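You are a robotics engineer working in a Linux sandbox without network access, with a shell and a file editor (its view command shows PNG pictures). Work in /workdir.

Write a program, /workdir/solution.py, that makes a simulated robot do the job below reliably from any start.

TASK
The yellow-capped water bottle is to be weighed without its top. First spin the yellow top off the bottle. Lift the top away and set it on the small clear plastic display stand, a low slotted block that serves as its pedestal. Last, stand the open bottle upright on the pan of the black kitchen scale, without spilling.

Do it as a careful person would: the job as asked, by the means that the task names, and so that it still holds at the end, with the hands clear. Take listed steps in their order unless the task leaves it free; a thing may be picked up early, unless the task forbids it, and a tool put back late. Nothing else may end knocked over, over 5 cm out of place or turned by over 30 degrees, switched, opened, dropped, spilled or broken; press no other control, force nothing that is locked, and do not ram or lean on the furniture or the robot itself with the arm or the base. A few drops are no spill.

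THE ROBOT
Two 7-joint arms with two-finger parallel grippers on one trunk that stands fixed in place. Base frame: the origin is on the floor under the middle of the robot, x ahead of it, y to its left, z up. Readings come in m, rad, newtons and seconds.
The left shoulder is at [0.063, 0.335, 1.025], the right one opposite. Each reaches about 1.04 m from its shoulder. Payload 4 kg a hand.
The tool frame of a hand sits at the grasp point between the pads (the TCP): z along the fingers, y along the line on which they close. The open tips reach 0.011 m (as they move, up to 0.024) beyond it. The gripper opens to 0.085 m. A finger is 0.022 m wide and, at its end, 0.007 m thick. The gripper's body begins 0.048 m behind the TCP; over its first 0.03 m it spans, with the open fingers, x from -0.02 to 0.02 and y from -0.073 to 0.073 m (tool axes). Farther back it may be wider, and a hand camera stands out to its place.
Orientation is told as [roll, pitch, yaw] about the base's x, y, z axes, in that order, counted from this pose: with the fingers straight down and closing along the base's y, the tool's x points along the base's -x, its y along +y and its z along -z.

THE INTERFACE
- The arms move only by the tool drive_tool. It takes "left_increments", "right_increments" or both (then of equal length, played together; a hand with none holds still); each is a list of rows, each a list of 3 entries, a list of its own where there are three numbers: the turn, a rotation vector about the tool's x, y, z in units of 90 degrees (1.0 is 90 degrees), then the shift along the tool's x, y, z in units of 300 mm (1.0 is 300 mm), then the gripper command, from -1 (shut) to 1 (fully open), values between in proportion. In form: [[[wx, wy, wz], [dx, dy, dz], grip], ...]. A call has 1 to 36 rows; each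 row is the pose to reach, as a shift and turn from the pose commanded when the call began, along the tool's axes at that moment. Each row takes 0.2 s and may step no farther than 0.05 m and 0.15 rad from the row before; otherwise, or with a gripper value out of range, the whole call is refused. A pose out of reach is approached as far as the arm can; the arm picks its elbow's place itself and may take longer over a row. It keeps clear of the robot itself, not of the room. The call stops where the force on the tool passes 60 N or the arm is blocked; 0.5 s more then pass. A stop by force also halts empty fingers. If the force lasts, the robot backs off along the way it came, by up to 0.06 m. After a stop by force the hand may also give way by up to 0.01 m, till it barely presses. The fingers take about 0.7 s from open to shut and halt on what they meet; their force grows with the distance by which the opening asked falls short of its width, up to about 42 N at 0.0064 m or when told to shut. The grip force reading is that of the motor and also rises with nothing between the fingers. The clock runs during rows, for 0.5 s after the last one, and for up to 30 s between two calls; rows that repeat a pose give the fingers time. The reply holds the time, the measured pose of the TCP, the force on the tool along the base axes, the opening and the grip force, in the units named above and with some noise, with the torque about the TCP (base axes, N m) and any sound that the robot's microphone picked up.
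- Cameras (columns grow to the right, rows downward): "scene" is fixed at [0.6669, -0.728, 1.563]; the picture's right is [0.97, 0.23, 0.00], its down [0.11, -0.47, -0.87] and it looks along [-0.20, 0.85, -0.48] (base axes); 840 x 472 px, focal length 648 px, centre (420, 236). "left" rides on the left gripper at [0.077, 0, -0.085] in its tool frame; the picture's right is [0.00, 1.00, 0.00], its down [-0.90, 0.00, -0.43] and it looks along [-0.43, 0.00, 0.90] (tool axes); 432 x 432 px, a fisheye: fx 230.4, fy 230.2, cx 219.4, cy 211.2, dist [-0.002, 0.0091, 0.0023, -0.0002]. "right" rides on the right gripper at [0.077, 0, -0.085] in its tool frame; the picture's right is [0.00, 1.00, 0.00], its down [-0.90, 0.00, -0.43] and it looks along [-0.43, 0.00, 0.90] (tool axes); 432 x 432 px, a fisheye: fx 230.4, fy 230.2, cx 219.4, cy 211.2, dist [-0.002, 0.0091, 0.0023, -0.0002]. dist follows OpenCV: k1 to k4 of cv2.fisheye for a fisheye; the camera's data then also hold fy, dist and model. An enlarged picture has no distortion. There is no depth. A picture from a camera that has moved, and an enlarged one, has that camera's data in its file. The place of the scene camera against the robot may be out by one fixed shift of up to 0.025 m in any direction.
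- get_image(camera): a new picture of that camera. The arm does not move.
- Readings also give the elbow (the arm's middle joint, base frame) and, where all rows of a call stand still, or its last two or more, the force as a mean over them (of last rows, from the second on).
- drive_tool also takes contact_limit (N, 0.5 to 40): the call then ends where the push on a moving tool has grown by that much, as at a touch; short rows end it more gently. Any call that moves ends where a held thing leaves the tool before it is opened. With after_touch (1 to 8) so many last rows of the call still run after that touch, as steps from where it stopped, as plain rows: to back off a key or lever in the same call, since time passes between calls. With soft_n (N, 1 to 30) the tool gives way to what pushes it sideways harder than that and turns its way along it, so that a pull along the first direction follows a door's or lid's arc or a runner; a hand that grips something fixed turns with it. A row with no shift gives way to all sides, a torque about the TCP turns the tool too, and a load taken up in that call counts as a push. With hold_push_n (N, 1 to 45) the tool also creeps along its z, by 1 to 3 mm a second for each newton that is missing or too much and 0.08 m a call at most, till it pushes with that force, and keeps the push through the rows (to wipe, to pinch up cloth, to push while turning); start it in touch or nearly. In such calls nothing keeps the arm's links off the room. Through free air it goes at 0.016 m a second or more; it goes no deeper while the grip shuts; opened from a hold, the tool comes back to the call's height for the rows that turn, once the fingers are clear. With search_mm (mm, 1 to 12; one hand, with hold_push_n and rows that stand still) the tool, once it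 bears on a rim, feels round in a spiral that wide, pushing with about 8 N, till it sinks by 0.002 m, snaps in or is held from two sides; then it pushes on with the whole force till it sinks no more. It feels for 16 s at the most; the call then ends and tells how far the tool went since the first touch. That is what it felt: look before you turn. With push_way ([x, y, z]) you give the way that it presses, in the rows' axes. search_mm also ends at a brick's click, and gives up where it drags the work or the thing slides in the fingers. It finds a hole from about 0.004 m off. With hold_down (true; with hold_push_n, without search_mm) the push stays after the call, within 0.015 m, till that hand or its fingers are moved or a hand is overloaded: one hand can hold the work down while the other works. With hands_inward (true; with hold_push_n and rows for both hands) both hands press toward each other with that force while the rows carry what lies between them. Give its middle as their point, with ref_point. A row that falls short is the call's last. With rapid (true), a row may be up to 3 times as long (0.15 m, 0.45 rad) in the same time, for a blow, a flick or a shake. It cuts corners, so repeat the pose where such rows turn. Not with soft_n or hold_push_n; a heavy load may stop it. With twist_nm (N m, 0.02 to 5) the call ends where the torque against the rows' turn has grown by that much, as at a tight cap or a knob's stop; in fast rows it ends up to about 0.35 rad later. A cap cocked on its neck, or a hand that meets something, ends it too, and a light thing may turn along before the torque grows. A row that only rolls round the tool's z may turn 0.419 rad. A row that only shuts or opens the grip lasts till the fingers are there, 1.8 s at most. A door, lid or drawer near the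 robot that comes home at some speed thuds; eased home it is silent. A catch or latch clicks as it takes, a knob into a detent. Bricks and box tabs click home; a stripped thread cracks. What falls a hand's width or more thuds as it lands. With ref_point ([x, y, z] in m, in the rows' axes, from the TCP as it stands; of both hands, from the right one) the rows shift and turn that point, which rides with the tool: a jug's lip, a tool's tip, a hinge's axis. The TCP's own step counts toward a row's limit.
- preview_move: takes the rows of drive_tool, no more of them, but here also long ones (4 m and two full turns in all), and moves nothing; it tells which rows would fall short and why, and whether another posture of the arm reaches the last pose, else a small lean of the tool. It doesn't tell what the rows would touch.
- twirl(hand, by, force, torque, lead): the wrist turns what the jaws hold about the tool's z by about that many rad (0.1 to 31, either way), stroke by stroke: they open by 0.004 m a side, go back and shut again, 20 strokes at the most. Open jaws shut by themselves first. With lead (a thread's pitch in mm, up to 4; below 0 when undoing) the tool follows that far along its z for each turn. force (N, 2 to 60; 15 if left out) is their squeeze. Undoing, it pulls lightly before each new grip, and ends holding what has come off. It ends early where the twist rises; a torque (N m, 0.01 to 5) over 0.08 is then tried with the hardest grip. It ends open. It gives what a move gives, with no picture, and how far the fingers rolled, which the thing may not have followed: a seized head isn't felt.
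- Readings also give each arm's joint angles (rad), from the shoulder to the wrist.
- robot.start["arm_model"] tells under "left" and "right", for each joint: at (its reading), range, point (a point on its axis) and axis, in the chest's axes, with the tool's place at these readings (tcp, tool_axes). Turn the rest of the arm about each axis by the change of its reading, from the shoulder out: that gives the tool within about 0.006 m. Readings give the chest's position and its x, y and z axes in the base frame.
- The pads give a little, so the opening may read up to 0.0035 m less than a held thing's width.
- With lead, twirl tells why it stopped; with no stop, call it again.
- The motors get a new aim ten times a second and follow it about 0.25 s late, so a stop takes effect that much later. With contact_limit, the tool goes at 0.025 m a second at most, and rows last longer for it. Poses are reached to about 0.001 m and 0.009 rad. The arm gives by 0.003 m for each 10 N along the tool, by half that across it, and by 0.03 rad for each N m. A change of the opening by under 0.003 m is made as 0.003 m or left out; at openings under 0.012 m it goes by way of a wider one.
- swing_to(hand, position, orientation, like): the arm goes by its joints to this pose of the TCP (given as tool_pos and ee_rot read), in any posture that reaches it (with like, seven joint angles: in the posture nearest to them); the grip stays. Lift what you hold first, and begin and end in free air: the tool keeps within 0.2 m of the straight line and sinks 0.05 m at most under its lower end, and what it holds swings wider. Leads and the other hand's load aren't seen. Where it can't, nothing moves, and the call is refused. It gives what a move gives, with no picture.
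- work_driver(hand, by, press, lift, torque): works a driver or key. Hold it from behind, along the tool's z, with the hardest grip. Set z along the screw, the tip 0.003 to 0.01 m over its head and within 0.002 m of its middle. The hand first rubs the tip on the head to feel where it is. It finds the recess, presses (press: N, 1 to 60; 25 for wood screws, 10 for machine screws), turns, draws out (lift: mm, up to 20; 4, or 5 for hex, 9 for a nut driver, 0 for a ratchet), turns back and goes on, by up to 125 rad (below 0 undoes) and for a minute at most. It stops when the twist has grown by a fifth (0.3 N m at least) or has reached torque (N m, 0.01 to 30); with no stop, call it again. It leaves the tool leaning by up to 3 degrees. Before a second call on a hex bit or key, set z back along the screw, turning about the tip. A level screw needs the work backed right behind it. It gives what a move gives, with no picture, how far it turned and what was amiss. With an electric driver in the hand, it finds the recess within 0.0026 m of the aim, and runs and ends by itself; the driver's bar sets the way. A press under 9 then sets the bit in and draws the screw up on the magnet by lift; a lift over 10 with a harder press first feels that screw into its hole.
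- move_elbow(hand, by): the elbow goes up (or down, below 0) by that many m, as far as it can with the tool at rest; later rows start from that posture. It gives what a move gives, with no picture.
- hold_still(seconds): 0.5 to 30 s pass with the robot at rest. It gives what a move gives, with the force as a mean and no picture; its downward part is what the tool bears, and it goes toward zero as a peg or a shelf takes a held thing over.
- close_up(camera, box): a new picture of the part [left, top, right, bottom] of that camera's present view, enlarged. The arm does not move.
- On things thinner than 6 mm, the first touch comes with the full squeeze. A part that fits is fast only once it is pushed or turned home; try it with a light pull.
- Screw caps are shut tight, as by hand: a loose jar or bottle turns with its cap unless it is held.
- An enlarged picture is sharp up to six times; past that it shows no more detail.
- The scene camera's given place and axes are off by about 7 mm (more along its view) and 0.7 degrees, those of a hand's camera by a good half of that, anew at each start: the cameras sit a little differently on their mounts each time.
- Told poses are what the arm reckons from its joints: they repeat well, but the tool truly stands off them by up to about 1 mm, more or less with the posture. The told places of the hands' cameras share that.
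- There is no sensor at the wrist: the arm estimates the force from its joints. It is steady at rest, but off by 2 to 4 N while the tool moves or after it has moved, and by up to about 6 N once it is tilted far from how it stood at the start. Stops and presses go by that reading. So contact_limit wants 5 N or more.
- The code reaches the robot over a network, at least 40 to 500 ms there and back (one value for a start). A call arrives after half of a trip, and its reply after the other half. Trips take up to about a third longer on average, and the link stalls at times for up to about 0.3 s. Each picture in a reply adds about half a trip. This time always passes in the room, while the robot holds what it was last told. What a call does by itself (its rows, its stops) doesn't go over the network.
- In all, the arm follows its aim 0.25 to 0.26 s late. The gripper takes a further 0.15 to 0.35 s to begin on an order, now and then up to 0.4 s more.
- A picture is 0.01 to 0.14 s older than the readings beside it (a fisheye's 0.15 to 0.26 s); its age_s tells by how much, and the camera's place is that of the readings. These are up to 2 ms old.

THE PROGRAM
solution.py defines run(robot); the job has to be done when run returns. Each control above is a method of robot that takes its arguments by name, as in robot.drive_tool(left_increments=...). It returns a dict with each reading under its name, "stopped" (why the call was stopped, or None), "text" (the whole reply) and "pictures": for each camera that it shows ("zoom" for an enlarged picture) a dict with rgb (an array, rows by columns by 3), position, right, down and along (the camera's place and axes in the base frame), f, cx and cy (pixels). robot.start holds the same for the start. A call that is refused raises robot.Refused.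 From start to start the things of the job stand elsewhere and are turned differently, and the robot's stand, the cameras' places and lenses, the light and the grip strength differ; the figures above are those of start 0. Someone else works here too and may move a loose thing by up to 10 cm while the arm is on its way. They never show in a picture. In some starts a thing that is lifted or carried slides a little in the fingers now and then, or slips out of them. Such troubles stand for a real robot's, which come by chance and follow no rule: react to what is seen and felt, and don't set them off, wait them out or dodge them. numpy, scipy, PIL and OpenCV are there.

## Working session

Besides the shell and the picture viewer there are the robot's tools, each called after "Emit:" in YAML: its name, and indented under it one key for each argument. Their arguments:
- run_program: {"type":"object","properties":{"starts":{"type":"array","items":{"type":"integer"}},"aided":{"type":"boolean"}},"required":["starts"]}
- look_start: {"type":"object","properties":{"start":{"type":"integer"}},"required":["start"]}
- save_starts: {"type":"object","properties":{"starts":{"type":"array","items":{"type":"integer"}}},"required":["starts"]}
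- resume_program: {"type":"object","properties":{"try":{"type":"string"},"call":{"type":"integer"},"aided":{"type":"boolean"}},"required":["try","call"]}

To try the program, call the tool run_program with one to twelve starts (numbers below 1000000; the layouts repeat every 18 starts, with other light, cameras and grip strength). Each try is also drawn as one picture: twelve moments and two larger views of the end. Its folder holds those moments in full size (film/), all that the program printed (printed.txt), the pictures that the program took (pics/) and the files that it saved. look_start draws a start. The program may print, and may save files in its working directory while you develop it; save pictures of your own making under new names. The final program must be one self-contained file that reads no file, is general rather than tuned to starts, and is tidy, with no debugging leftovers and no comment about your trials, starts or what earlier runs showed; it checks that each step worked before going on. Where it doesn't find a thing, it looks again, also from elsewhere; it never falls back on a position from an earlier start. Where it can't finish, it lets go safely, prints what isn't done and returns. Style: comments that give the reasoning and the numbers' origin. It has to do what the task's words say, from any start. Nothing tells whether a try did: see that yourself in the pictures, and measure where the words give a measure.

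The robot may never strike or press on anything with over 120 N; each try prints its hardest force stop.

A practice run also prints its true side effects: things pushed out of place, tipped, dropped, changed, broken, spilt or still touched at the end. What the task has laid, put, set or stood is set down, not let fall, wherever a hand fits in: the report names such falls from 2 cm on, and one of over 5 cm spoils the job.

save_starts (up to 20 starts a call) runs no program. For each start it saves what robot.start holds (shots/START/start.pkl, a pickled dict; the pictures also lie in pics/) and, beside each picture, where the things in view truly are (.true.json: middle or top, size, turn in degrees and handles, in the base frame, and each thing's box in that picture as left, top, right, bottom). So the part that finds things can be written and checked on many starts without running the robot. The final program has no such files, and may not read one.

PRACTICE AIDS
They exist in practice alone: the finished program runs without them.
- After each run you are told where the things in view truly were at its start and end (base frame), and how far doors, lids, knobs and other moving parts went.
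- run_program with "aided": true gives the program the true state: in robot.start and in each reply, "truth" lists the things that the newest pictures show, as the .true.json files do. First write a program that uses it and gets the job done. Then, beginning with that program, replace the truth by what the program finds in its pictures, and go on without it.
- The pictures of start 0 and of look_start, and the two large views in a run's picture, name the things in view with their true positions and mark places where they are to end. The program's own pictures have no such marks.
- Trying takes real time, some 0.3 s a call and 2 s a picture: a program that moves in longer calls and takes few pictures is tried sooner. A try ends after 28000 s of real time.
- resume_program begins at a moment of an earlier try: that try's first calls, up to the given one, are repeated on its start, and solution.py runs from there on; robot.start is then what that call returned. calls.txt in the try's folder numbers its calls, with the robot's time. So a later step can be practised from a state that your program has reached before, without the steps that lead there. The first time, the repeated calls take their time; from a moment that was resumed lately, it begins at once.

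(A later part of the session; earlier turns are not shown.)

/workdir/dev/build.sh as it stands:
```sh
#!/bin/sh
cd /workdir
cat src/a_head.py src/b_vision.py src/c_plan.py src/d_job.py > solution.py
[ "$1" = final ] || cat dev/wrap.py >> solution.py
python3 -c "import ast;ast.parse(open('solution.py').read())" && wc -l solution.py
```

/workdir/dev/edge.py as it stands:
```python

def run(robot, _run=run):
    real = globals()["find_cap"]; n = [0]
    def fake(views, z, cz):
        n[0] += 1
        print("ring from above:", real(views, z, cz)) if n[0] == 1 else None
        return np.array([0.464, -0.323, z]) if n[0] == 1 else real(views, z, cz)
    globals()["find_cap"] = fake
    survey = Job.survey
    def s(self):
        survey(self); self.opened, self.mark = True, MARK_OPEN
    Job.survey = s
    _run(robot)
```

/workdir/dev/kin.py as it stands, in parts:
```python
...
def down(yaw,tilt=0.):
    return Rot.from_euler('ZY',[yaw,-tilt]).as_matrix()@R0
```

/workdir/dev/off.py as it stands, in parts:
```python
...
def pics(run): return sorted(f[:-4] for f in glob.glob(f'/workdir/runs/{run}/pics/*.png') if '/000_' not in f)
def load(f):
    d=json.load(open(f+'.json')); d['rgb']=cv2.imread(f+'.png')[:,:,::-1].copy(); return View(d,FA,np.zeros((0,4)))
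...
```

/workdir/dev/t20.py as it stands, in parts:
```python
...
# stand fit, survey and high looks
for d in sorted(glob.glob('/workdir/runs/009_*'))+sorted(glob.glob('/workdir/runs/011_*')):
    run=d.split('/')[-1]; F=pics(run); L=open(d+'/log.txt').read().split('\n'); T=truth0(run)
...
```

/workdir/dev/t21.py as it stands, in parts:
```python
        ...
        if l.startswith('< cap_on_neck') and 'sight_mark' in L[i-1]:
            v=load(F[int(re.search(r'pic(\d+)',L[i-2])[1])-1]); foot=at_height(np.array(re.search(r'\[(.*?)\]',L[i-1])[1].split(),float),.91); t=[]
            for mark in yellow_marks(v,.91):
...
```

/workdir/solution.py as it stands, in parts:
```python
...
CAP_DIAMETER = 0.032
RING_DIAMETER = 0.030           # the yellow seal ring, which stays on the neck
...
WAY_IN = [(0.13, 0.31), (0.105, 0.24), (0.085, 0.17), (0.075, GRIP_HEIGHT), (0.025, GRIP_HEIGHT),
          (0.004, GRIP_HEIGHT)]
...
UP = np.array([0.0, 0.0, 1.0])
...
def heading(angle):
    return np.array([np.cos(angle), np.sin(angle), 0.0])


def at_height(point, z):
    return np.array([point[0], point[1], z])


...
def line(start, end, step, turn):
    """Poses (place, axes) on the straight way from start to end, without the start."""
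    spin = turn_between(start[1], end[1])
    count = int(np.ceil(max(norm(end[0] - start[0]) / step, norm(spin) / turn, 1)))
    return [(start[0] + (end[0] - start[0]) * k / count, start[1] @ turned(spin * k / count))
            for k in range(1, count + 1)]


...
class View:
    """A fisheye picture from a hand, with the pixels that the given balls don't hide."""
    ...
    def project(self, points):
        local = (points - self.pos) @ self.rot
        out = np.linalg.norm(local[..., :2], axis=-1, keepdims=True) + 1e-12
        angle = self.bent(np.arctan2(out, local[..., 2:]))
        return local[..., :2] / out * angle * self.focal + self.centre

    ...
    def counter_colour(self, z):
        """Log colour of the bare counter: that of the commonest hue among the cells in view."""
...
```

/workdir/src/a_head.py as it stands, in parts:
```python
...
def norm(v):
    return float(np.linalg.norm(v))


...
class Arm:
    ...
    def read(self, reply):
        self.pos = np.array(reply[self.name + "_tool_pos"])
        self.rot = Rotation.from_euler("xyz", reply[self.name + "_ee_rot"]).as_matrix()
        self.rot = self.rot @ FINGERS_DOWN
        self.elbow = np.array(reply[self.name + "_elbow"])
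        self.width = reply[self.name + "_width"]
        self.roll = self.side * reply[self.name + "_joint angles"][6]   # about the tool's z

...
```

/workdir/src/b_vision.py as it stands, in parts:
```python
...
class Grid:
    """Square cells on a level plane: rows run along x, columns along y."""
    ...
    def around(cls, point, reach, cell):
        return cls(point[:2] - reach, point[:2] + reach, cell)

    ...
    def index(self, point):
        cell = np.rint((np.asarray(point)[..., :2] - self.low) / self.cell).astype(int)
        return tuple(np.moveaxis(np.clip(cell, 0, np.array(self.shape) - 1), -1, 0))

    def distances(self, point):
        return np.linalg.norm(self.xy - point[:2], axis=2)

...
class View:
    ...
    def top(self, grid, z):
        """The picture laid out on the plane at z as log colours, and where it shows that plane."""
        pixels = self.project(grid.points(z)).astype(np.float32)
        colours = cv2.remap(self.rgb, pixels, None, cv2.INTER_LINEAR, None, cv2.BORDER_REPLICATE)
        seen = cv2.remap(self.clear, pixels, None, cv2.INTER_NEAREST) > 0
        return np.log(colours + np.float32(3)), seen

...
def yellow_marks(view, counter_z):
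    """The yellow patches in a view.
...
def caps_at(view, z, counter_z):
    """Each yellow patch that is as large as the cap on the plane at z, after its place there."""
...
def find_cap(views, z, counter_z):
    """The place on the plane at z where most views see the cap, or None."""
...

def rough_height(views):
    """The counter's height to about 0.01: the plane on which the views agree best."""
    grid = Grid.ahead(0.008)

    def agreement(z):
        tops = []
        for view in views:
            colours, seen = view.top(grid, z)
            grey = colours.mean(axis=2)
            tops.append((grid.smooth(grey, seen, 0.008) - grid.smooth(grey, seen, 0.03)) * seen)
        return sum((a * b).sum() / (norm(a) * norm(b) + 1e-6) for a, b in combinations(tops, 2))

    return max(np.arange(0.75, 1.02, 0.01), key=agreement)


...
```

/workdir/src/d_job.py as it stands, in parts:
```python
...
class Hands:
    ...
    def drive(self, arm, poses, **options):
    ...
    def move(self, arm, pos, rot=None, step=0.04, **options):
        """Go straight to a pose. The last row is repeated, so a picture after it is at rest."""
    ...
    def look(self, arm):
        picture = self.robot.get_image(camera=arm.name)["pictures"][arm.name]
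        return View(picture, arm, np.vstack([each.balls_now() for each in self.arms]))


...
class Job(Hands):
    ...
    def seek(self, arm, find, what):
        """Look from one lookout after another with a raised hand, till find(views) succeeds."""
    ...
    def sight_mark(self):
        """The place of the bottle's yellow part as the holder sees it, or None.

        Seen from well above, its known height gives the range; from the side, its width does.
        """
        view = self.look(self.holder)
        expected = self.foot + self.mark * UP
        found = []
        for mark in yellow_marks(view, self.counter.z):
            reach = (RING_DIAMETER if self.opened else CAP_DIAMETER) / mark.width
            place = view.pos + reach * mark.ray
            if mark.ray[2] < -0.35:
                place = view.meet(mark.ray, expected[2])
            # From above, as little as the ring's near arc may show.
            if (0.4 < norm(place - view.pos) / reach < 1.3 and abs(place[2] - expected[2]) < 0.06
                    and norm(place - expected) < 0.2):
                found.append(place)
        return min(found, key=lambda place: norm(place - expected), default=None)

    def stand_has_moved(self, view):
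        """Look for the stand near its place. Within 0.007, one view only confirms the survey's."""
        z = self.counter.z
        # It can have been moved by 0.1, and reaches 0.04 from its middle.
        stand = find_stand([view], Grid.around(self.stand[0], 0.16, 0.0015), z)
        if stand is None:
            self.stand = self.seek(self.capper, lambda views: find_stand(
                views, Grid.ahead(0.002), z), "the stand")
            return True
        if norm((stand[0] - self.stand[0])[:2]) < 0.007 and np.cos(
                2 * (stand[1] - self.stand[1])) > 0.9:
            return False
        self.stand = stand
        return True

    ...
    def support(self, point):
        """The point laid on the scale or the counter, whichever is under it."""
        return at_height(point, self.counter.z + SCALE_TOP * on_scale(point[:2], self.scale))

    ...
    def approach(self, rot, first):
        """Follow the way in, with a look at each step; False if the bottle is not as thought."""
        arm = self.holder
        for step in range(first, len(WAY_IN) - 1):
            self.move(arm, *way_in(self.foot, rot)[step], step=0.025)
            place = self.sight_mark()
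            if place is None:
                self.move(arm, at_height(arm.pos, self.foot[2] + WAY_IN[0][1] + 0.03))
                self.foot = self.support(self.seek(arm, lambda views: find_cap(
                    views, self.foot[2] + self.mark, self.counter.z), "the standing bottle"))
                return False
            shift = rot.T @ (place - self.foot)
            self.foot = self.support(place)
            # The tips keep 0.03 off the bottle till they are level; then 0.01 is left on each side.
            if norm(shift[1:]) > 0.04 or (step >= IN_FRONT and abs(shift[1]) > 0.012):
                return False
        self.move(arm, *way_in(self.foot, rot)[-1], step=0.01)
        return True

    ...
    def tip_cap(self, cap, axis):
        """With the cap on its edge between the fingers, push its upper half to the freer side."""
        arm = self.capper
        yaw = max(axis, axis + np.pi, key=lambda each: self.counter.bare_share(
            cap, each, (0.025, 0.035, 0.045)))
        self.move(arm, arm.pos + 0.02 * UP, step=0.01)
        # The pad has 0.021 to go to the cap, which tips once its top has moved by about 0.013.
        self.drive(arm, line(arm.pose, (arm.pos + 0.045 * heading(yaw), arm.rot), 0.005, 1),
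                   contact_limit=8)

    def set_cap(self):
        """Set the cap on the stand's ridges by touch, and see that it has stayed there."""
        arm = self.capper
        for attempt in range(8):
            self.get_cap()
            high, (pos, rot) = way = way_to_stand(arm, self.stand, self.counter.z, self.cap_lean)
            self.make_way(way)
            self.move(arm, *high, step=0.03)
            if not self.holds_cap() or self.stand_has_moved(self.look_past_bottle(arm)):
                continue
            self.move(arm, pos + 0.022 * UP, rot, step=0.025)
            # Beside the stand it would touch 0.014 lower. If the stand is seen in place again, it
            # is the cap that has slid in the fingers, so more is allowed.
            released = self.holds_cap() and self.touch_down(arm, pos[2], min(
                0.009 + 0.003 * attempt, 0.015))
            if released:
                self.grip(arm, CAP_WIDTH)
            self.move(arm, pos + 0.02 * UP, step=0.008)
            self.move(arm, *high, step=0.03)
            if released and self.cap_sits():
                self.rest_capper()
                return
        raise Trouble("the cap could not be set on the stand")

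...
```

```bash
cd /workdir; cut -c1-220 runs/013_start31/log.txt; ls runs/013_start31/pics | head -40
```

```text
start B .464 -.323 1.016 | C .557 -.260 .926 t90 | S .594 -.016 .917 | P .896 .139 .928
> work
> survey
   #1 191s swing l [.4197 .1600 1.2402] w0.0851 Fz0.4 q3 0.0 q7 2.7  
   #2 200s swing r [.4198 -.1597 1.2398] w0.0553 Fz0.0 q3 -0.0 q7 2.7  
   #3 pic1 l 
   #4 pic2 r 
   #5 208s swing l [.4001 .3004 1.2602] w0.0851 Fz0.1 q3 0.0 q7 0.4  
   #6 215s swing r [.4000 -.3001 1.2597] w0.0553 Fz0.7 q3 0.0 q7 0.4  
   #7 pic3 l 
   #8 pic4 r 
   #9 218s swing l [.5598 .0999 1.2295] w0.0851 Fz-0.3 q3 -0.0 q7 -0.2  
   #10 pic5 l 
   #11 224s swing l [.4499 .4601 1.2804] w0.0851 Fz-0.1 q3 0.0 q7 1.6  
   #12 pic6 l 
   #13 226s swing r [.5599 -.1000 1.2297] w0.0553 Fz-0.2 q3 -0.0 q7 -0.2  
   #14 pic7 r 
   #15 232s swing r [.4497 -.4601 1.2798] w0.0553 Fz1.7 q3 0.0 q7 1.5  
   #16 pic8 r 
< survey None stand ([.5951 -.0160 .9253] 3.0299) pan [.8920 .1374 .9293] z 0.9113 foot [.4640 -.3230 .9113]
> share_out
< share_out None holder left
> take_bottle
   #17 250s swing l [.3966 -.2125 1.2715] w0.0851 Fz-0.3 q3 -0.1 q7 -0.0  
> approach R 0
   #18 251s drive l [.3963 -.2111 1.2207] w0.0851 Fz-0.6 q3 0.0 q7 -0.0  
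   #19 pic9 l 
< sight_mark [.4581 -.2017 1.1103] 
< approach False 
   #20 252s drive l [.3963 -.2113 1.2216] w0.0851 Fz-0.6 q3 0.0 q7 -0.0  
> approach R 0
   #21 254s drive l [.3975 -.0868 1.2218] w0.0851 Fz-0.2 q3 0.1 q7 -0.4  
   #22 pic10 l 
< sight_mark [.4608 -.1390 1.1103] 
< approach False 
   #23 255s drive l [.3976 -.0872 1.2205] w0.0851 Fz-0.1 q3 0.1 q7 -0.4  
> approach R 0
   #24 256s drive l [.4104 -.0190 1.2215] w0.0851 Fz0.0 q3 0.2 q7 -0.7  
   #25 pic11 l 
   #26 257s drive l [.4107 -.0190 1.2519] w0.0851 Fz-0.7 q3 0.2 q7 -0.8  
> seek l fn the standing bottle
   #27 265s swing l [.3998 .2998 1.2603] w0.0851 Fz0.1 q3 0.0 q7 0.4  
   #28 pic12 l 
   #29 268s swing l [.5602 .0999 1.2299] w0.0851 Fz0.4 q3 -0.1 q7 -0.2  
   #30 pic13 l 
   #31 270s swing l [.6194 .3001 1.2398] w0.0851 Fz-0.3 q3 0.0 q7 -0.1  
   #32 pic14 l 
   #33 272s swing l [.4193 .0196 1.2299] w0.0851 Fz1.1 q3 -0.0 q7 -0.0  
   #34 pic15 l 
   #35 278s swing l [.4499 .4603 1.2803] w0.0851 Fz-1.5 q3 0.1 q7 1.6  
   #36 pic16 l 
! seek Trouble the standing bottle is nowhere to be seen
! approach Trouble the standing bottle is nowhere to be seen
! take_bottle Trouble the standing bottle is nowhere to be seen
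! work Trouble the standing bottle is nowhere to be seen
> give_up
> put_cap_aside
> rest_capper
   #37 280s drive r [.4500 -.4597 1.2804] w0.0851 Fz2.0 q3 0.0 q7 1.6  
> put_bottle_down
> clear_holder
real 158 s, 37 calls
106_left.json
106_left.png
107_right.json
107_right.png
111_left.json
111_left.png
112_right.json
112_right.png
114_left.json
114_left.png
117_left.json
117_left.png
119_right.json
119_right.png
121_right.json
121_right.png
125_left.json
125_left.png
128_left.json
128_left.png
131_left.json
131_left.png
135_left.json
135_left.png
137_left.json
137_left.png
139_left.json
139_left.png
141_left.json
141_left.png
143_left.json
143_left.png
```

```bash
cd /workdir; python3 -c "
from PIL import Image
ims=[Image.open('runs/013_start31/pics/%s.png'%n).convert('RGB') for n in ['125_left','128_left','107_right','112_right','119_right','121_right']]
W=Image.new('RGB',(432*3,432*2))
for k,i in enumerate(ims): W.paste(i,(432*(k%3),432*(k//3)))
W.save('dev/m.png')"
```

```text
(no output)
```

View /workdir/dev/m.png

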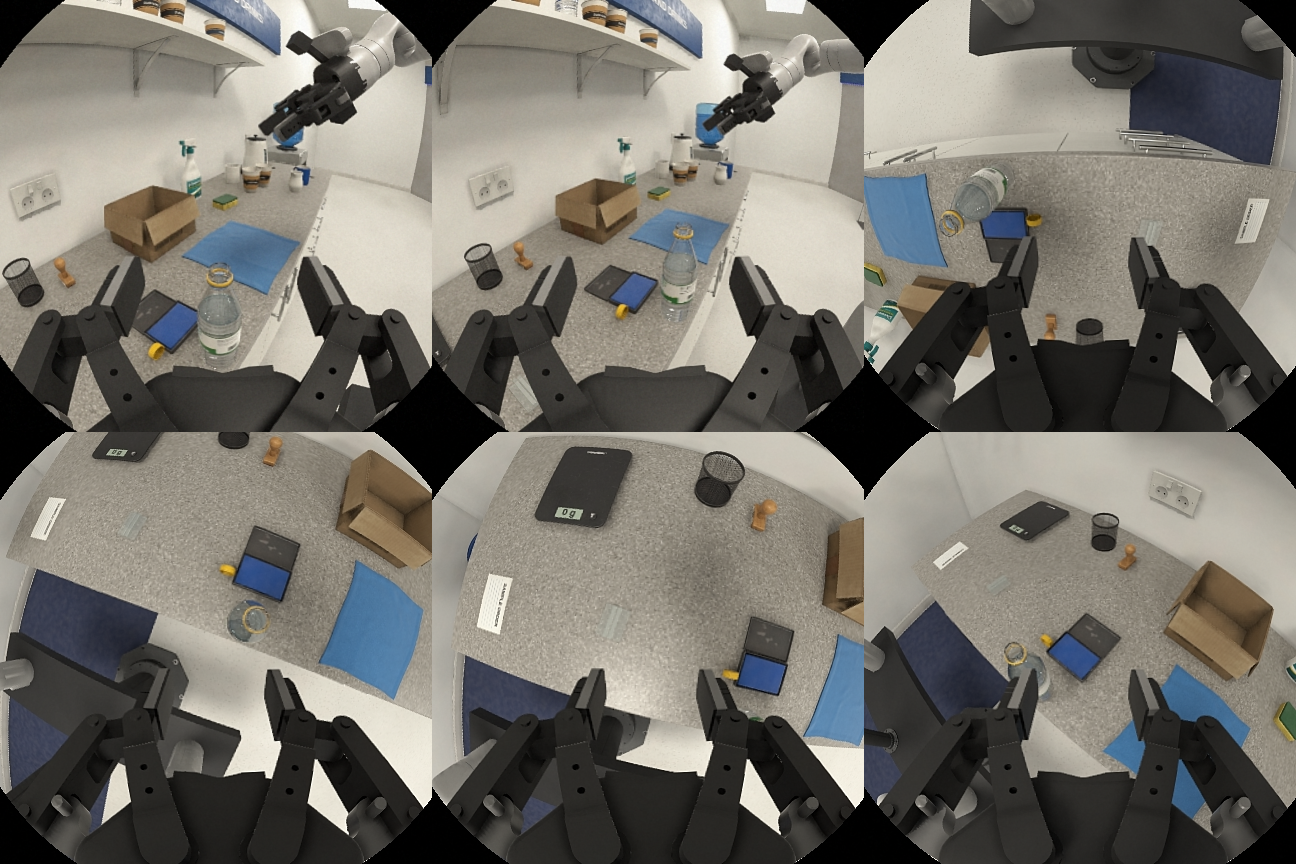

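```bash
cd /workdir; cat dev/off.py; cat > dev/ring.py <<'E'
import sys; sys.path.insert(0,'dev'); sys.path.insert(0,'.')
import numpy as np, json, cv2
from PIL import Image
from off import *
import solution as S
tiles=[]
for n in ['125_left','128_left','107_right','112_right','121_right','117_left']:
    rgb=np.array(Image.open('runs/013_start31/pics/%s.png'%n).convert('RGB'))
    j=json.load(open('runs/013_start31/pics/%s.json'%n))
    class A: mount_error=np.zeros(6)
    j['rgb']=rgb
    v=S.View(j,A,[])
    b=v.counter_colour(0.911)
    r,g,bl=np.moveaxis((v.rgb+8.0)/np.exp(b-b.mean()),2,0)
    y=(g>1.8*bl)&(r>0.95*g)&(r<1.46*g)
    y2=(g>1.45*bl)&(r>0.95*g)&(r<1.46*g)
    c,rw=v.project(np.array([.464,-.323,1.11])).astype(int)
    sl=np.s_[max(rw-30,0):max(rw-30,0)+60,max(c-30,0):max(c-30,0)+60]
    t=np.vstack([rgb[sl],np.dstack([y2[sl]*120+y[sl]*135]*3).astype(np.uint8)])
    tiles.append(cv2.resize(t,(240,480),interpolation=0))
Image.fromarray(np.hstack(tiles)).save('dev/m.png')
E
python3 dev/ring.py
```

```text
import sys,pickle,time,json,glob,re
exec(''.join(open('/workdir/src/'+f).read() for f in('a_head.py','b_vision.py','c_plan.py','d_job.py')))
np.set_printoptions(precision=3,suppress=True,linewidth=170)
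class FA: mount_error=np.zeros(6)
def pics(run): return sorted(f[:-4] for f in glob.glob(f'/workdir/runs/{run}/pics/*.png') if '/000_' not in f)
def load(f):
    d=json.load(open(f+'.json')); d['rgb']=cv2.imread(f+'.png')[:,:,::-1].copy(); return View(d,FA,np.zeros((0,4)))
S0=pickle.load(open(sorted(glob.glob('/workdir/shots/*/start.pkl'))[0],'rb'))
def survey_views(run):
    class R: start=S0
    J=Job(R); A={a.name:a for a in J.arms}; F=pics(run)[:6]; V=[]
    def put(a,l):
        a.pos,a.rot=a.lookout(*l); a.elbow=a.posture(a.pos,a.rot)[1]
    plan=[(NEAR_LOOKOUT,NEAR_LOOKOUT)]*2+[(SIDE_LOOKOUT,SIDE_LOOKOUT)]*2+[(FAR_LOOKOUTS[0],SIDE_LOOKOUT),(REST,FAR_LOOKOUTS[0])]
    for f,(l,r) in zip(F,plan):
        put(A['left'],l); put(A['right'],r)
        d=json.load(open(f+'.json')); d['rgb']=cv2.imread(f+'.png')[:,:,::-1].copy()
        V.append(View(d,A[f.split('_')[-1]],np.vstack([a.balls_now() for a in A.values()])))
    return J,V
def truth0(run):
    l=open(f'/workdir/runs/{run}/log.txt').readline()
    return {k:np.array([a,b,c],float) for k,a,b,c in re.findall(r'\b([BCSP]) (-?[\d.]+) (-?[\d.]+) (-?[\d.]+)',l)}
```

View /workdir/dev/m.png

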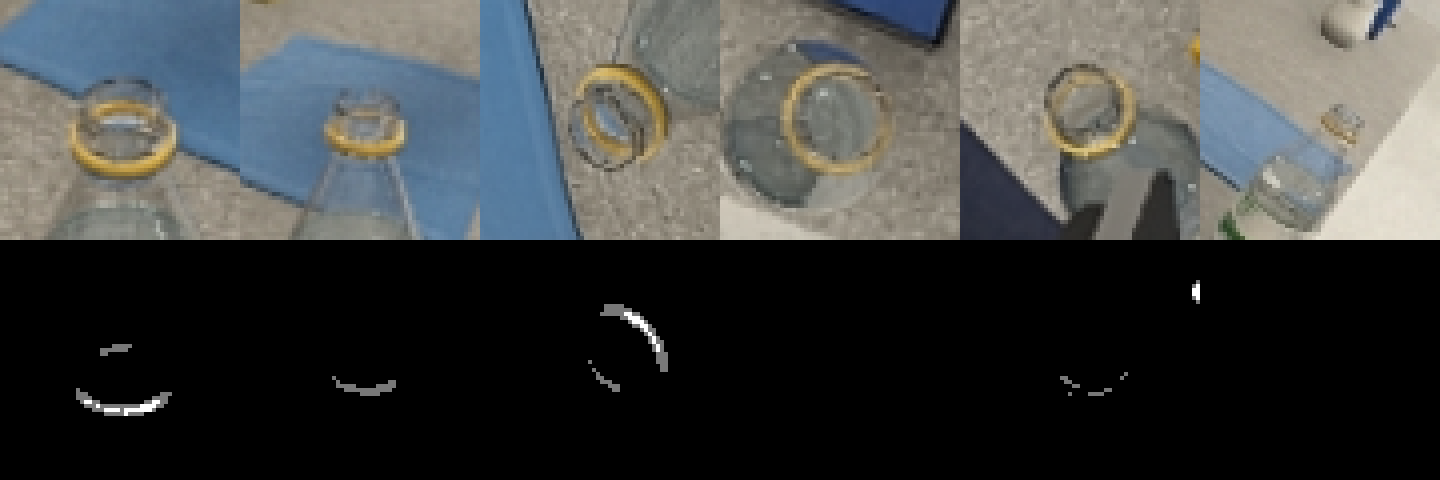

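```bash
cd /workdir; cat > dev/ring.py <<'E'
import sys; sys.path.insert(0,'dev')
from off import *
import os
def ring_score(view, grid, z):
    colours, seen = view.top(grid, z)
    yellow = colours[...,:2].mean(axis=2) - colours[..., 2]
    # mean yellow on quarter arcs against inside and outside
    yy, xx = np.mgrid[-16:17, -16:17] * grid.cell
    r = np.hypot(xx, yy); a = np.arctan2(yy, xx)
    def band(rad): return np.exp(-((r - rad) / 0.002) ** 2)
    on, off = band(0.0138), band(0.007) / 0.007 + band(0.021) / 0.021
    sc = []
    for k in range(4):
        w = np.maximum(np.cos(a - k * np.pi / 2), 0)
        sc.append(cv2.filter2D(yellow.astype(np.float32), -1, (on * w / (on * w).sum() - off * w / (off * w).sum()).astype(np.float32)))
    sc = np.array(sc)
    return sc.mean(0) * seen, sc.min(0) * seen
def one(f, true):
    v = load(f); g = Grid.around(true, 0.15, 0.0015)
    d = true - v.pos; rz = d[2] / norm(d)
    px = v.project(true)
    if rz > -0.35 or norm(px - 216) > 200 or px[1] > 330: return
    out = "%s rz %.2f d %.2f " % (f[14:], rz, norm(d))
    for s in ring_score(v, g, true[2]):
        near = g.distances(true) < 0.012
        b = np.unravel_index((s * near).argmax(), s.shape)
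        out += " | true %.3f err %.4f other %.3f" % (s[b], norm(g.xy[b] - true[:2]), s[g.distances(true) > 0.025].max())
    print(out)
for f in pics('013_start31'): one(f, np.array([.464,-.323,1.109]))
E
python3 dev/ring.py
```

```text
013_start31/pics/107_right rz -0.73 d 0.30  | true 0.403 err 0.0081 other 0.311 | true 0.329 err 0.0067 other 0.061
013_start31/pics/112_right rz -0.98 d 0.26  | true 0.241 err 0.0015 other 0.244 | true 0.188 err 0.0015 other 0.060
013_start31/pics/121_right rz -0.88 d 0.32  | true 0.259 err 0.0045 other 0.231 | true 0.165 err 0.0047 other 0.055
013_start31/pics/125_left rz -0.66 d 0.29  | true 0.453 err 0.0054 other 0.299 | true 0.349 err 0.0042 other 0.071
013_start31/pics/128_left rz -0.50 d 0.38  | true 0.388 err 0.0067 other 0.134 | true 0.206 err 0.0054 other 0.051
013_start31/pics/131_left rz -0.44 d 0.44  | true 0.267 err 0.0062 other 0.108 | true 0.114 err 0.0047 other 0.057
```

```bash
cd /workdir; sed -i '$ d' dev/ring.py; cat > dev/ring2.py <<'E'
exec(open('/workdir/dev/ring.py').read().replace("print(out)","RES.append(out)"))
RES=[]
for d in sorted(glob.glob('/workdir/runs/009_*'))+sorted(glob.glob('/workdir/runs/008_*')):
    run=d.split('/')[-1]; F=pics(run); T={}; n0=len(RES)
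    for l in open(d+'/log.txt'):
        for k,a,b,c in re.findall(r'\b([BCSP]) (-?[\d.]+) (-?[\d.]+) (-?[\d.]+)',l): T[k]=np.array([a,b,c],float)
        m=re.search(r'pic(\d+) ',l)
        if m and 'B' in T and 'C' in T and norm((T['B']-T['C'])[:2])>0.03:
            k=int(m.group(1))-1
            if k<len(F): one(F[k], T['B']+[0,0,0.093])
    for r in RES[n0:]:
        p=r.split('|'); print(p[0][4:],p[2])
E
python3 dev/ring2.py | head -70
```

```text
start18/pics/070_right rz -0.62 d 0.45    true 0.161 err 0.0067 other 0.085
start19/pics/084_right rz -0.70 d 0.40    true 0.183 err 0.0067 other 0.055
start19/pics/113_right rz -0.36 d 0.73    true 0.022 err 0.0096 other 0.018
start19/pics/116_right rz -0.36 d 0.73    true 0.025 err 0.0106 other 0.015
start22/pics/070_right rz -0.45 d 0.36    true 0.051 err 0.0034 other 0.174
start22/pics/077_right rz -0.45 d 0.36    true 0.004 err 0.0047 other 0.195
start22/pics/081_right rz -0.70 d 0.40    true 0.166 err 0.0062 other 0.095
start22/pics/102_right rz -0.37 d 0.69    true 0.016 err 0.0105 other 0.017
start22/pics/108_right rz -0.38 d 0.70    true 0.026 err 0.0120 other 0.008
start22/pics/111_right rz -0.38 d 0.70    true 0.023 err 0.0120 other 0.021
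start31/pics/085_right rz -0.88 d 0.32    true 0.228 err 0.0021 other 0.102
start33/pics/096_right rz -0.90 d 0.29    true 0.203 err 0.0034 other 0.077
start33/pics/098_right rz -0.85 d 0.27    true 0.114 err 0.0047 other 0.057
start33/pics/129_right rz -0.70 d 0.40    true 0.179 err 0.0034 other 0.080
start33/pics/151_right rz -0.35 d 0.72    true 0.023 err 0.0015 other 0.008
start33/pics/157_right rz -0.37 d 0.72    true 0.027 err 0.0034 other 0.008
start33/pics/160_right rz -0.37 d 0.72    true 0.023 err 0.0015 other 0.006
start34/pics/076_right rz -0.64 d 0.44    true 0.190 err 0.0076 other 0.019
start34/pics/097_right rz -0.36 d 0.71    true 0.033 err 0.0108 other 0.014
start34/pics/102_right rz -0.37 d 0.71    true 0.029 err 0.0108 other 0.012
start34/pics/105_right rz -0.37 d 0.71    true 0.026 err 0.0108 other 0.010
start35/pics/077_left rz -0.54 d 0.52    true 0.111 err 0.0015 other 0.022
start35/pics/096_left rz -0.48 d 0.52    true 0.082 err 0.0015 other 0.028
start35/pics/101_left rz -0.50 d 0.53    true 0.081 err 0.0015 other 0.031
start35/pics/106_left rz -0.50 d 0.53    true 0.073 err 0.0021 other 0.023
start38/pics/070_right rz -0.83 d 0.34    true 0.218 err 0.0047 other 0.109
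start38/pics/104_right rz -0.35 d 0.75    true 0.028 err 0.0101 other 0.014
start38/pics/107_right rz -0.35 d 0.75    true 0.032 err 0.0101 other 0.020
start39/pics/078_right rz -0.68 d 0.41    true 0.133 err 0.0034 other 0.063
start39/pics/107_right rz -0.37 d 0.73    true 0.013 err 0.0101 other 0.013
start39/pics/110_right rz -0.37 d 0.73    true 0.015 err 0.0101 other 0.012
start42/pics/087_left rz -0.69 d 0.37    true 0.312 err 0.0042 other 0.032
start42/pics/089_left rz -0.85 d 0.27    true 0.009 err 0.0015 other 0.043
start42/pics/111_left rz -0.53 d 0.53    true 0.131 err 0.0062 other 0.083
start42/pics/114_left rz -0.69 d 0.37    true 0.307 err 0.0042 other 0.030
start42/pics/116_left rz -0.85 d 0.27    true 0.016 err 0.0030 other 0.041
start42/pics/137_left rz -0.40 d 0.62    true 0.028 err 0.0108 other 0.017
start42/pics/143_left rz -0.42 d 0.63    true 0.034 err 0.0085 other 0.011
start42/pics/147_left rz -0.42 d 0.63    true 0.034 err 0.0085 other 0.012
start23/pics/090_right rz -0.66 d 0.43    true 0.197 err 0.0054 other 0.042
start23/pics/119_left rz -0.53 d 0.22    true 0.196 err 0.0101 other 0.026
start26/pics/079_right rz -0.64 d 0.44    true 0.209 err 0.0015 other 0.024
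start26/pics/106_left rz -0.54 d 0.22    true 0.195 err 0.0000 other 0.045
```

```bash
cd /workdir; python3 - <<'E'
s=open('dev/ring.py').read()
a=s.index("    on, off = band"); b=s.index("def one")
s=s[:a]+'''    def mean(rad, k):
        w = band(rad) * np.maximum(np.cos(a - k * np.pi / 2), 0)
        return cv2.filter2D(yellow.astype(np.float32), -1, (w / w.sum()).astype(np.float32))
    on = [mean(0.0138, k) for k in range(4)]
    inner = np.mean([mean(0.005, k) for k in range(4)], 0)
    s1 = np.min([on[k] - np.maximum(mean(0.021, k), inner) for k in range(4)], 0)
    s2 = np.min(on, 0) - np.maximum(np.mean([mean(0.021, k) for k in range(4)], 0), inner)
    return s1 * seen, s2 * seen
'''+s[b:]
open('dev/ring.py','w').write(s.replace("rz > -0.35","rz > -0.35 or norm(d) > 0.55"))
s=open('dev/ring2.py').read().replace("print(p[0][4:],p[2])","print(r[4:])")+'''
RES=[]
for f in pics('013_start31'): one(f, np.array([.464,-.323,1.109]))
print("\\n".join(RES))
'''
open('dev/ring2.py','w').write(s)
E
python3 dev/ring2.py | sed 's/pics.//; s/ err [0-9.]*//g'
```

```text
start18/070_right rz -0.62 d 0.45  | true 0.182 other 0.012 | true 0.186 other 0.051
start19/084_right rz -0.70 d 0.40  | true 0.176 other 0.016 | true 0.173 other 0.037
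start22/070_right rz -0.45 d 0.36  | true 0.008 other 0.156 | true 0.008 other 0.156
start22/077_right rz -0.45 d 0.36  | true -0.003 other 0.148 | true 0.003 other 0.148
start22/081_right rz -0.70 d 0.40  | true 0.161 other 0.095 | true 0.165 other 0.096
start31/085_right rz -0.88 d 0.32  | true 0.226 other 0.043 | true 0.245 other 0.015
start33/096_right rz -0.90 d 0.29  | true 0.188 other 0.008 | true 0.221 other 0.016
start33/098_right rz -0.85 d 0.27  | true 0.102 other 0.009 | true 0.102 other 0.012
start33/129_right rz -0.70 d 0.40  | true 0.172 other 0.013 | true 0.182 other 0.100
start34/076_right rz -0.64 d 0.44  | true 0.191 other 0.010 | true 0.182 other 0.011
start35/077_left rz -0.54 d 0.52  | true 0.067 other 0.006 | true 0.067 other 0.007
start35/096_left rz -0.48 d 0.52  | true 0.057 other 0.010 | true 0.034 other 0.012
start35/101_left rz -0.50 d 0.53  | true 0.065 other 0.013 | true 0.042 other 0.015
start35/106_left rz -0.50 d 0.53  | true 0.050 other 0.010 | true 0.033 other 0.010
start38/070_right rz -0.83 d 0.34  | true 0.214 other 0.017 | true 0.226 other 0.040
start39/078_right rz -0.68 d 0.41  | true 0.135 other 0.025 | true 0.128 other 0.066
start42/087_left rz -0.69 d 0.37  | true 0.285 other 0.011 | true 0.284 other 0.007
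start42/089_left rz -0.85 d 0.27  | true -0.003 other 0.008 | true -0.004 other 0.016
start42/111_left rz -0.53 d 0.53  | true 0.052 other 0.010 | true 0.052 other 0.025
start42/114_left rz -0.69 d 0.37  | true 0.274 other 0.005 | true 0.282 other 0.008
start42/116_left rz -0.85 d 0.27  | true 0.001 other 0.010 | true 0.001 other 0.017
start23/090_right rz -0.66 d 0.43  | true 0.198 other 0.008 | true 0.183 other 0.008
start23/119_left rz -0.53 d 0.22  | true 0.202 other 0.003 | true 0.206 other 0.004
start26/079_right rz -0.64 d 0.44  | true 0.203 other 0.012 | true 0.200 other 0.008
start26/106_left rz -0.54 d 0.22  | true 0.211 other 0.026 | true 0.191 other 0.005
013_start31/107_right rz -0.73 d 0.30  | true 0.291 other 0.006 | true 0.282 other 0.018
013_start31/112_right rz -0.98 d 0.26  | true 0.154 other 0.040 | true 0.195 other 0.040
013_start31/121_right rz -0.88 d 0.32  | true 0.164 other 0.015 | true 0.185 other 0.016
013_start31/125_left rz -0.66 d 0.29  | true 0.327 other 0.032 | true 0.327 other 0.035
013_start31/128_left rz -0.50 d 0.38  | true 0.135 other 0.019 | true 0.135 other 0.021
013_start31/131_left rz -0.44 d 0.44  | true 0.017 other 0.029 | true 0.017 other 0.035
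```

```bash
cd /workdir; python3 - <<'E'
s=open('src/b_vision.py').read()
s=s.replace('''def rough_height(views):''','''def find_ring(views, expected):
    """The open bottle's ring within 0.15 of the expected place and at its height, or None.

    From above it is too thin for a patch. But each quarter of it is yellower than what lies
    inside and outside it, by 0.1 to 0.3, and that is not so for a cap.
    """
    grid = Grid.around(expected, 0.15, 0.0015)
    x, y = np.mgrid[-16:17, -16:17] * grid.cell

    def on_circle(image, radius, weight):
        kernel = np.exp(-((np.hypot(x, y) - radius) / 0.002) ** 2) * np.maximum(weight, 0)
        return cv2.filter2D(image, -1, kernel / kernel.sum())

    score = np.zeros(grid.shape)
    for view in views:
        colours, seen = view.top(grid, expected[2])
        yellow = colours[..., :2].mean(axis=2) - colours[..., 2]
        inside = on_circle(yellow, 0.005, 1.0)
        score = np.maximum(score, seen * np.min(
            [on_circle(yellow, RING_DIAMETER / 2 - 0.001, side)
             - np.maximum(on_circle(yellow, 0.021, side), inside) for side in (x, -x, y, -y)], 0))
    best = np.unravel_index(score.argmax(), grid.shape)
    return at_height(grid.xy[best], expected[2]) if score[best] > 0.07 else None


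def rough_height(views):''')
open('src/b_vision.py','w').write(s)
s=open('src/d_job.py').read()
a=s.index("        view = self.look(self.holder)\n        expected = self.foot + self.mark * UP"); b=s.index("    def stand_has_moved")
s=s[:a]+'''        view, z = self.look(self.holder), self.counter.z
        expected = self.foot + self.mark * UP
        if view.pos[2] < expected[2] + 0.08:
            diameter = RING_DIAMETER if self.opened else CAP_DIAMETER
            places = [view.pos + diameter / mark.width * mark.ray for mark in yellow_marks(view, z)]
        elif self.opened:
            return find_ring([view], expected)
        else:
            places = [place for place, _ in caps_at(view, expected[2], z)]
        places = [place for place in places
                  if abs(place[2] - expected[2]) < 0.06 and norm(place - expected) < 0.2]
        return min(places, key=lambda place: norm(place - expected), default=None)

    def seek_bottle(self):
        """Find the standing bottle anew, with the holder raised over it."""
        arm, expected = self.holder, self.foot + self.mark * UP

        def find(views):
            if self.opened:
                return find_ring(views, expected)
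            return find_cap(views, expected[2], self.counter.z)

        self.move(arm, at_height(arm.pos, self.foot[2] + WAY_IN[0][1] + 0.03))
        self.foot = self.support(self.seek(arm, find, "the standing bottle"))

'''+s[b:]
s=s.replace('''                self.move(arm, at_height(arm.pos, self.foot[2] + WAY_IN[0][1] + 0.03))
                self.foot = self.support(self.seek(arm, lambda views: find_cap(
                    views, self.foot[2] + self.mark, self.counter.z), "the standing bottle"))
                return False''','''                self.seek_bottle()
                return False''')
open('src/d_job.py','w').write(s)
E
sh dev/build.sh; cat dev/edge.py >> solution.py
```

```text
1534 solution.py
```

Emit:
resume_program:
  try: "010_start31"
  call: 82
  aided: true

```text
start 31: the program ran to its end; ended at 515 s after 166 calls; force stops 0; side effects: bottle/cap on the floor; bottle/cap was dropped, not set down; picture: runs/014_start31/film.png
truly, at the start (base frame, m): water bottle middle [0.575, -0.103, 1.016], turned 124.0 degrees; lid middle [0.575, -0.103, 1.12], turned 124.0 degrees; slotted display stand middle [0.594, -0.016, 0.917], turned 174.0 degrees; kitchen scale pan top [0.896, 0.139, 0.928], turned -90.0 degrees; index card middle [0.57, 0.27, 0.911], turned 180.0 degrees; ink pad middle [0.608, -0.33, 0.918], turned -90.0 degrees
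truly, at the end (base frame, m): water bottle middle [0.525, -0.069, 1.016], turned 150.0 degrees; lid middle [0.029, -0.291, 0.016], turned -91.0 degrees; slotted display stand middle [0.594, -0.016, 0.917], turned 174.0 degrees; kitchen scale pan top [0.896, 0.139, 0.928], turned -90.0 degrees; index card middle [0.57, 0.27, 0.911], turned 180.0 degrees; kitchen scale tare button middle [0.792, 0.084, 0.929], slid to -0.0 (shut 0.0, open 0.002); ink pad middle [0.608, -0.33, 0.918], turned -90.0 degrees; top left service counter drawer middle [0.675, 0.071, 0.778], slid to 0.0 (shut 0.0, open 0.475); microfibre cloth middle [0.579, -0.652, 0.913], its own corners [[0.45, -0.511, 0.913], [0.437, -0.771, 0.913], [0.7, -0.787, 0.913], [0.713, -0.527, 0.913]], 100% lying open
truly, parts that move: kitchen scale tare button slides from 0 (shut) to 2 (open) mm: -0 at the start, -0 to -0 on the way, -0 at the end; top left service counter drawer slides from 0 (shut) to 475 (open) mm: 0 at the start, 0 to 0 on the way, 0 at the end; second socket switch turns from -7 (shut) to 7 (open) degrees: 7 at the start, 7 to 7 on the way, 7 at the end; socket switch turns from -7 (shut) to 7 (open) degrees: -7 at the start, -7 to -7 on the way, -7 at the end
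ring from above: None
Stopped because the cap could not be taken. Not done: unscrew the cap; set the cap on the stand; stand the bottle on the scale.
```

```bash
cd /workdir; sed -n '19,140p' runs/014_start31/log.txt | cut -c1-200
```

```text
   #16 pic8 r 
< survey None stand ([.5949 -.0165 .9259] 3.0164) pan [.8926 .1370 .9299] z 0.9119 foot [.4640 -.3230 .9119]
> share_out
< share_out None holder left
> take_bottle
   #17 263s swing l [.4711 -.1930 1.2722] w0.0851 Fz1.3 q3 -0.0 q7 -1.1  
> approach R 0
   #18 264s drive l [.4700 -.1933 1.2217] w0.0851 Fz0.5 q3 -0.0 q7 -1.0  
   #19 pic9 l 
< sight_mark [.4640 -.3200 1.1109] 
   #20 266s drive l [.4698 -.2152 1.1512] w0.0851 Fz0.9 q3 -0.0 q7 -0.8  
   #21 pic10 l 
< sight_mark [.4655 -.3200 1.1109] 
   #22 268s drive l [.4705 -.2353 1.0817] w0.0851 Fz0.7 q3 -0.0 q7 -0.6  
   #23 pic11 l 
< sight_mark [.4655 -.3177 1.1072] 
   #24 269s drive l [.4693 -.2431 1.0172] w0.0851 Fz1.5 q3 -0.1 q7 -0.5  
   #25 pic12 l 
< sight_mark [.4647 -.3208 1.1109] 
   #26 271s drive l [.4661 -.2953 1.0174] w0.0851 Fz0.6 q3 -0.1 q7 -0.5  
   #27 pic13 l 
< sight_mark [.4649 -.3191 1.1116] 
   #28 272s drive l [.4646 -.3156 1.0173] w0.0851 Fz1.2 q3 -0.1 q7 -0.5  
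< approach True 
   #29 274s drive l [.4650 -.3155 1.0172] w0.0583 Fz0.5 q3 -0.1 q7 -0.5  
> bring_bottle [.4649 -.3191 .9119] -0.0000
> carry [.4649 -.3191 .9119] -0.0000
> seat_bottle
   #30 pic14 l 
< sight_mark [.4642 -.3245 1.1124] 
   #31 277s drive l [.4655 -.3151 1.0287] w0.0583 Fz-3.9 q3 -0.1 q7 -0.6  B .465 -.323 1.028
   #32 pic15 l 
< sight_mark [.4647 -.3245 1.1241] 
   #33 279s drive l [.4622 -.3122 1.0287] w0.0583 Fz-4.7 q3 -0.1 q7 -0.1  B .464 -.320 1.028
   #34 pic16 l 
< sight_mark [.4642 -.3214 1.1241] 
   #35 281s drive l [.4601 -.3108 1.0289] w0.0583 Fz-4.4 q3 -0.1 q7 0.1  B .463 -.317 1.028
   #36 pic17 l 
< sight_mark [.4640 -.3184 1.1241] 
< carry None slide 0.0009
> set_down
> touch_down l 1.0172
   #37 283s drive l [.4606 -.3112 1.0175] w0.0583 Fz-3.6 q3 -0.1 q7 0.0 STOP stopped in row 6 (left hand): the force on the tool changed by as much as was asked; the commanded pose now li B .464 -.318
< touch_down True 
> get_cap
> seat_bottle
> cap_on_neck
   #38 pic18 l 
< cap_on_neck False 
> fetch_cap
   #39 284s drive r [.4501 -.4600 1.2798] w0.0553 Fz3.0 q3 0.0 q7 1.6  
> rest_capper
   #40 285s drive r [.4501 -.4600 1.2798] w0.0553 Fz3.1 q3 0.0 q7 1.6  
> seek r fn the cap
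   #41 289s swing r [.3999 -.3000 1.2601] w0.0553 Fz1.0 q3 0.0 q7 0.4  
   #42 pic19 r 
   #43 292s swing r [.5597 -.0998 1.2294] w0.0553 Fz0.8 q3 -0.0 q7 -0.2  
   #44 pic20 r 
< seek [.5575 -.2594 .9249] 
> look_down [.5575 -.2594 .9249] 0.1513
> make_way (([.4814 -.2710 1.1849] R))
   #45 294s drive r [.4815 -.2720 1.1855] w0.0553 Fz1.0 q3 0.0 q7 0.0  B .464 -.317 1.017
   #46 pic21 r 
< look_down view 
< sight_cap ([.5575 -.2613 .9184] -3.1024) 
> make_way (([.5575 -.2613 1.1849] R) ([.5575 -.2613 .9364] R))
> rest_capper
   #47 296s drive r [.4491 -.4594 1.2807] w0.0553 Fz0.9 q3 0.5 q7 1.6  
> bring_bottle [.5250 -.0700 .9119] 0.6000
> carry [.5250 -.0700 .9119] 0.6000
> seat_bottle
   #48 pic22 l 
< sight_mark [.4644 -.3185 1.1124] 
   #49 302s drive l [.4605 -.3107 1.0288] w0.0583 Fz-5.1 q3 -0.1 q7 0.0  B .464 -.317 1.028
   #50 pic23 l 
< sight_mark [.4645 -.3182 1.1241] 
   #51 304s drive l [.4629 -.2320 1.0294] w0.0583 Fz-5.6 q3 -0.1 q7 -0.1  B .466 -.239 1.029
   #52 pic24 l 
< sight_mark [.4663 -.2403 1.1248] 
   #53 307s drive l [.5030 -.1568 1.0291] w0.0583 Fz-4.5 q3 0.0 q7 -0.2  B .505 -.164 1.028
   #54 pic25 l 
< sight_mark [.5058 -.1659 1.1241] 
   #55 309s drive l [.5230 -.0808 1.0291] w0.0583 Fz-5.3 q3 0.1 q7 -0.3  B .525 -.088 1.028
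   #56 pic26 l 
< sight_mark [.5247 -.0891 1.1244] 
   #57 311s drive l [.5236 -.0614 1.0293] w0.0583 Fz-3.9 q3 0.1 q7 -0.3  B .525 -.069 1.029
   #58 pic27 l 
< sight_mark [.5255 -.0705 1.1244] 
< carry None slide 0.0007
> set_down
> touch_down l 1.0174
   #59 312s drive l [.5235 -.0617 1.0172] w0.0583 Fz-4.0 q3 0.1 q7 -0.3 STOP stopped in row 6 (left hand): the force on the tool changed by as much as was asked; the commanded pose now li B .525 -.069
< touch_down True 
   #60 316s drive r [.5575 -.2610 1.1848] w0.0553 Fz1.1 q3 0.2 q7 1.5  
   #61 317s drive r [.5575 -.2616 1.0600] w0.0553 Fz1.6 q3 0.2 q7 1.5  
   #62 322s drive r [.5581 -.2613 .9620] w0.0553 Fz1.2 q3 0.2 q7 1.6  
> touch_down r 0.9364
   #63 324s drive r [.5582 -.2609 .9299] w0.0553 Fz2.4 q3 0.1 q7 1.6 STOP stopped in row 11 (right hand): the force on the tool changed by as much as was asked; the commanded pose now  
< touch_down True 
> tip_cap [.5575 -.2613 .9184] -3.1024
   #64 326s drive r [.5579 -.2611 .9500] w0.0553 Fz0.2 q3 0.1 q7 1.5  
   #65 328s drive r [.5131 -.2623 .9497] w0.0553 Fz0.1 q3 0.1 q7 1.5  C .534 -.259 .926 t90
   #66 331s drive r [.5570 -.2615 1.0601] w0.0553 Fz-0.5 q3 0.1 q7 1.5  
   #67 332s drive r [.5583 -.2611 1.1850] w0.0553 Fz-0.5 q3 0.1 q7 1.5  
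> seat_bottle
> cap_on_neck
   #68 pic28 l 
< cap_on_neck False 
> fetch_cap
   #69 333s drive r [.5584 -.2610 1.1846] w0.0553 Fz-0.5 q3 0.1 q7 1.5  
> rest_capper
   #70 336s drive r [.4500 -.4610 1.2802] w0.0553 Fz2.1 q3 0.4 q7 1.6  
> seek r fn the cap
   #71 340s swing r [.4004 -.3001 1.2598] w0.0553 Fz1.2 q3 0.0 q7 0.4  
   #72 pic29 r 
   #73 343s swing r [.5604 -.1000 1.2300] w0.0553 Fz2.5 q3 -0.0 q7 -0.2  
   #74 pic30 r 
   #75 345s swing r [.6195 -.3008 1.2405] w0.0553 Fz-0.4 q3 0.0 q7 -0.1  
   #76 pic31 r 
< seek [.5329 -.2583 .9249] 
> look_down [.5329 -.2583 .9249] 0.1614
> make_way (([.4569 -.2706 1.1849] R))
```

```bash
cd /workdir; sed -n '141,400p' runs/014_start31/log.txt | grep -E "sight_cap|tip_cap|pinch|C \.|C -|seek \[|^!" | cut -c1-70,150-260
python3 - <<'E'
s=open('src/d_job.py').read()
a=s.index("        self.move(arm, arm.pos + 0.02 * UP, step=0.01)\n        # The pad has"); b=s.index("    def set_cap")
s=s[:a]+'''        # The pad has 0.021 to go to the cap, which tips once its top has moved by about 0.013.
        # The pad rises as the cap's face does, by half of that, or its friction would hold it down.
        self.move(arm, arm.pos + 0.012 * UP, step=0.01)
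        push = 0.045 * (heading(yaw) + 0.5 * UP)
        self.drive(arm, line(arm.pose, (arm.pos + push, arm.rot), 0.005, 1), contact_limit=8)

'''+s[b:]
open('src/d_job.py','w').write(s)
E
sh dev/build.sh; cat dev/edge.py >> solution.py
```

```text
< sight_cap ([.5333 -.2589 .9184] -3.1117) 
> tip_cap [.5333 -.2589 .9184] -3.1117
   #84 363s drive r [.4885 -.2602 .9497] w0.0553 Fz1.2 q3 -0.3 q7 1.3 
   #85 366s drive r [.5332 -.2584 1.0604] w0.0553 Fz0.7 q3 -0.3 q7 1.4
< seek [.5090 -.2532 .9249] 
< sight_cap ([.5096 -.2537 .9184] 0.0455) 
> tip_cap [.5096 -.2537 .9184] 0.0455
   #103 398s drive r [.4650 -.2558 .9503] w0.0553 Fz-0.6 q3 -0.3 q7 1.
   #104 400s drive r [.5088 -.2532 1.0599] w0.0553 Fz2.3 q3 -0.3 q7 1.
< seek [.4845 -.2535 .9249] 
< sight_cap ([.4833 -.2560 .9184] -3.0933) 
> tip_cap [.4833 -.2560 .9184] -3.0933
   #122 433s drive r [.4380 -.2589 .9498] w0.0553 Fz0.0 q3 -0.3 q7 1.3
   #123 435s drive r [.4838 -.2557 1.0604] w0.0553 Fz1.2 q3 -0.3 q7 1.
< seek [.4583 -.2561 .9249] 
< sight_cap ([.4589 -.2565 .9184] -3.1000) 
> tip_cap [.4589 -.2565 .9184] -3.1000
   #141 468s drive r [.4139 -.2578 .9500] w0.0553 Fz1.5 q3 -0.2 q7 1.4
< seek [.4338 -.2599 .9249] 
< sight_cap ([.4336 -.2597 .9184] -3.0958) 
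> tip_cap [.4336 -.2597 .9184] -3.0958
   #160 504s drive r [.3890 -.2619 .9487] w0.0553 Fz-0.4 q3 -0.2 q7 1.
   #161 506s drive r [.4339 -.2593 1.0613] w0.0553 Fz0.0 q3 -0.2 q7 1.
! get_cap Trouble the cap could not be taken
! work Trouble the cap could not be taken
1535 solution.py
```

Emit:
resume_program:
  try: "010_start31"
  call: 82
  aided: true

```text
start 31: the program ran to its end; ended at 253 s after 17 calls; force stops 0; side effects: bottle/cap was dropped, not set down; picture: runs/015_start31/film.png
truly, at the start (base frame, m): water bottle middle [0.575, -0.103, 1.016], turned 124.0 degrees; lid middle [0.575, -0.103, 1.12], turned 124.0 degrees; slotted display stand middle [0.594, -0.016, 0.917], turned 174.0 degrees; kitchen scale pan top [0.896, 0.139, 0.928], turned -90.0 degrees; index card middle [0.57, 0.27, 0.911], turned 180.0 degrees; ink pad middle [0.608, -0.33, 0.918], turned -90.0 degrees
truly, at the end (base frame, m): water bottle middle [0.464, -0.323, 1.016], turned 132.0 degrees; lid middle [0.557, -0.26, 0.926], turned 93.0 degrees; slotted display stand middle [0.594, -0.016, 0.917], turned 174.0 degrees; kitchen scale pan top [0.896, 0.139, 0.928], turned -90.0 degrees; ink pad middle [0.608, -0.33, 0.918], turned -90.0 degrees; index card middle [0.57, 0.27, 0.911], turned 180.0 degrees; microfibre cloth middle [0.579, -0.652, 0.913], its own corners [[0.45, -0.511, 0.913], [0.437, -0.771, 0.913], [0.7, -0.787, 0.913], [0.713, -0.527, 0.913]], 100% lying open
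truly, parts that move: kitchen scale tare button slides from 0 (shut) to 2 (open) mm: -0 at the start, -0 to -0 on the way, -0 at the end
ring from above: None
Stopped because the right hand does not reach [ 0.37 -0.42  1.27]. Not done: unscrew the cap; set the cap on the stand; stand the bottle on the scale.
```

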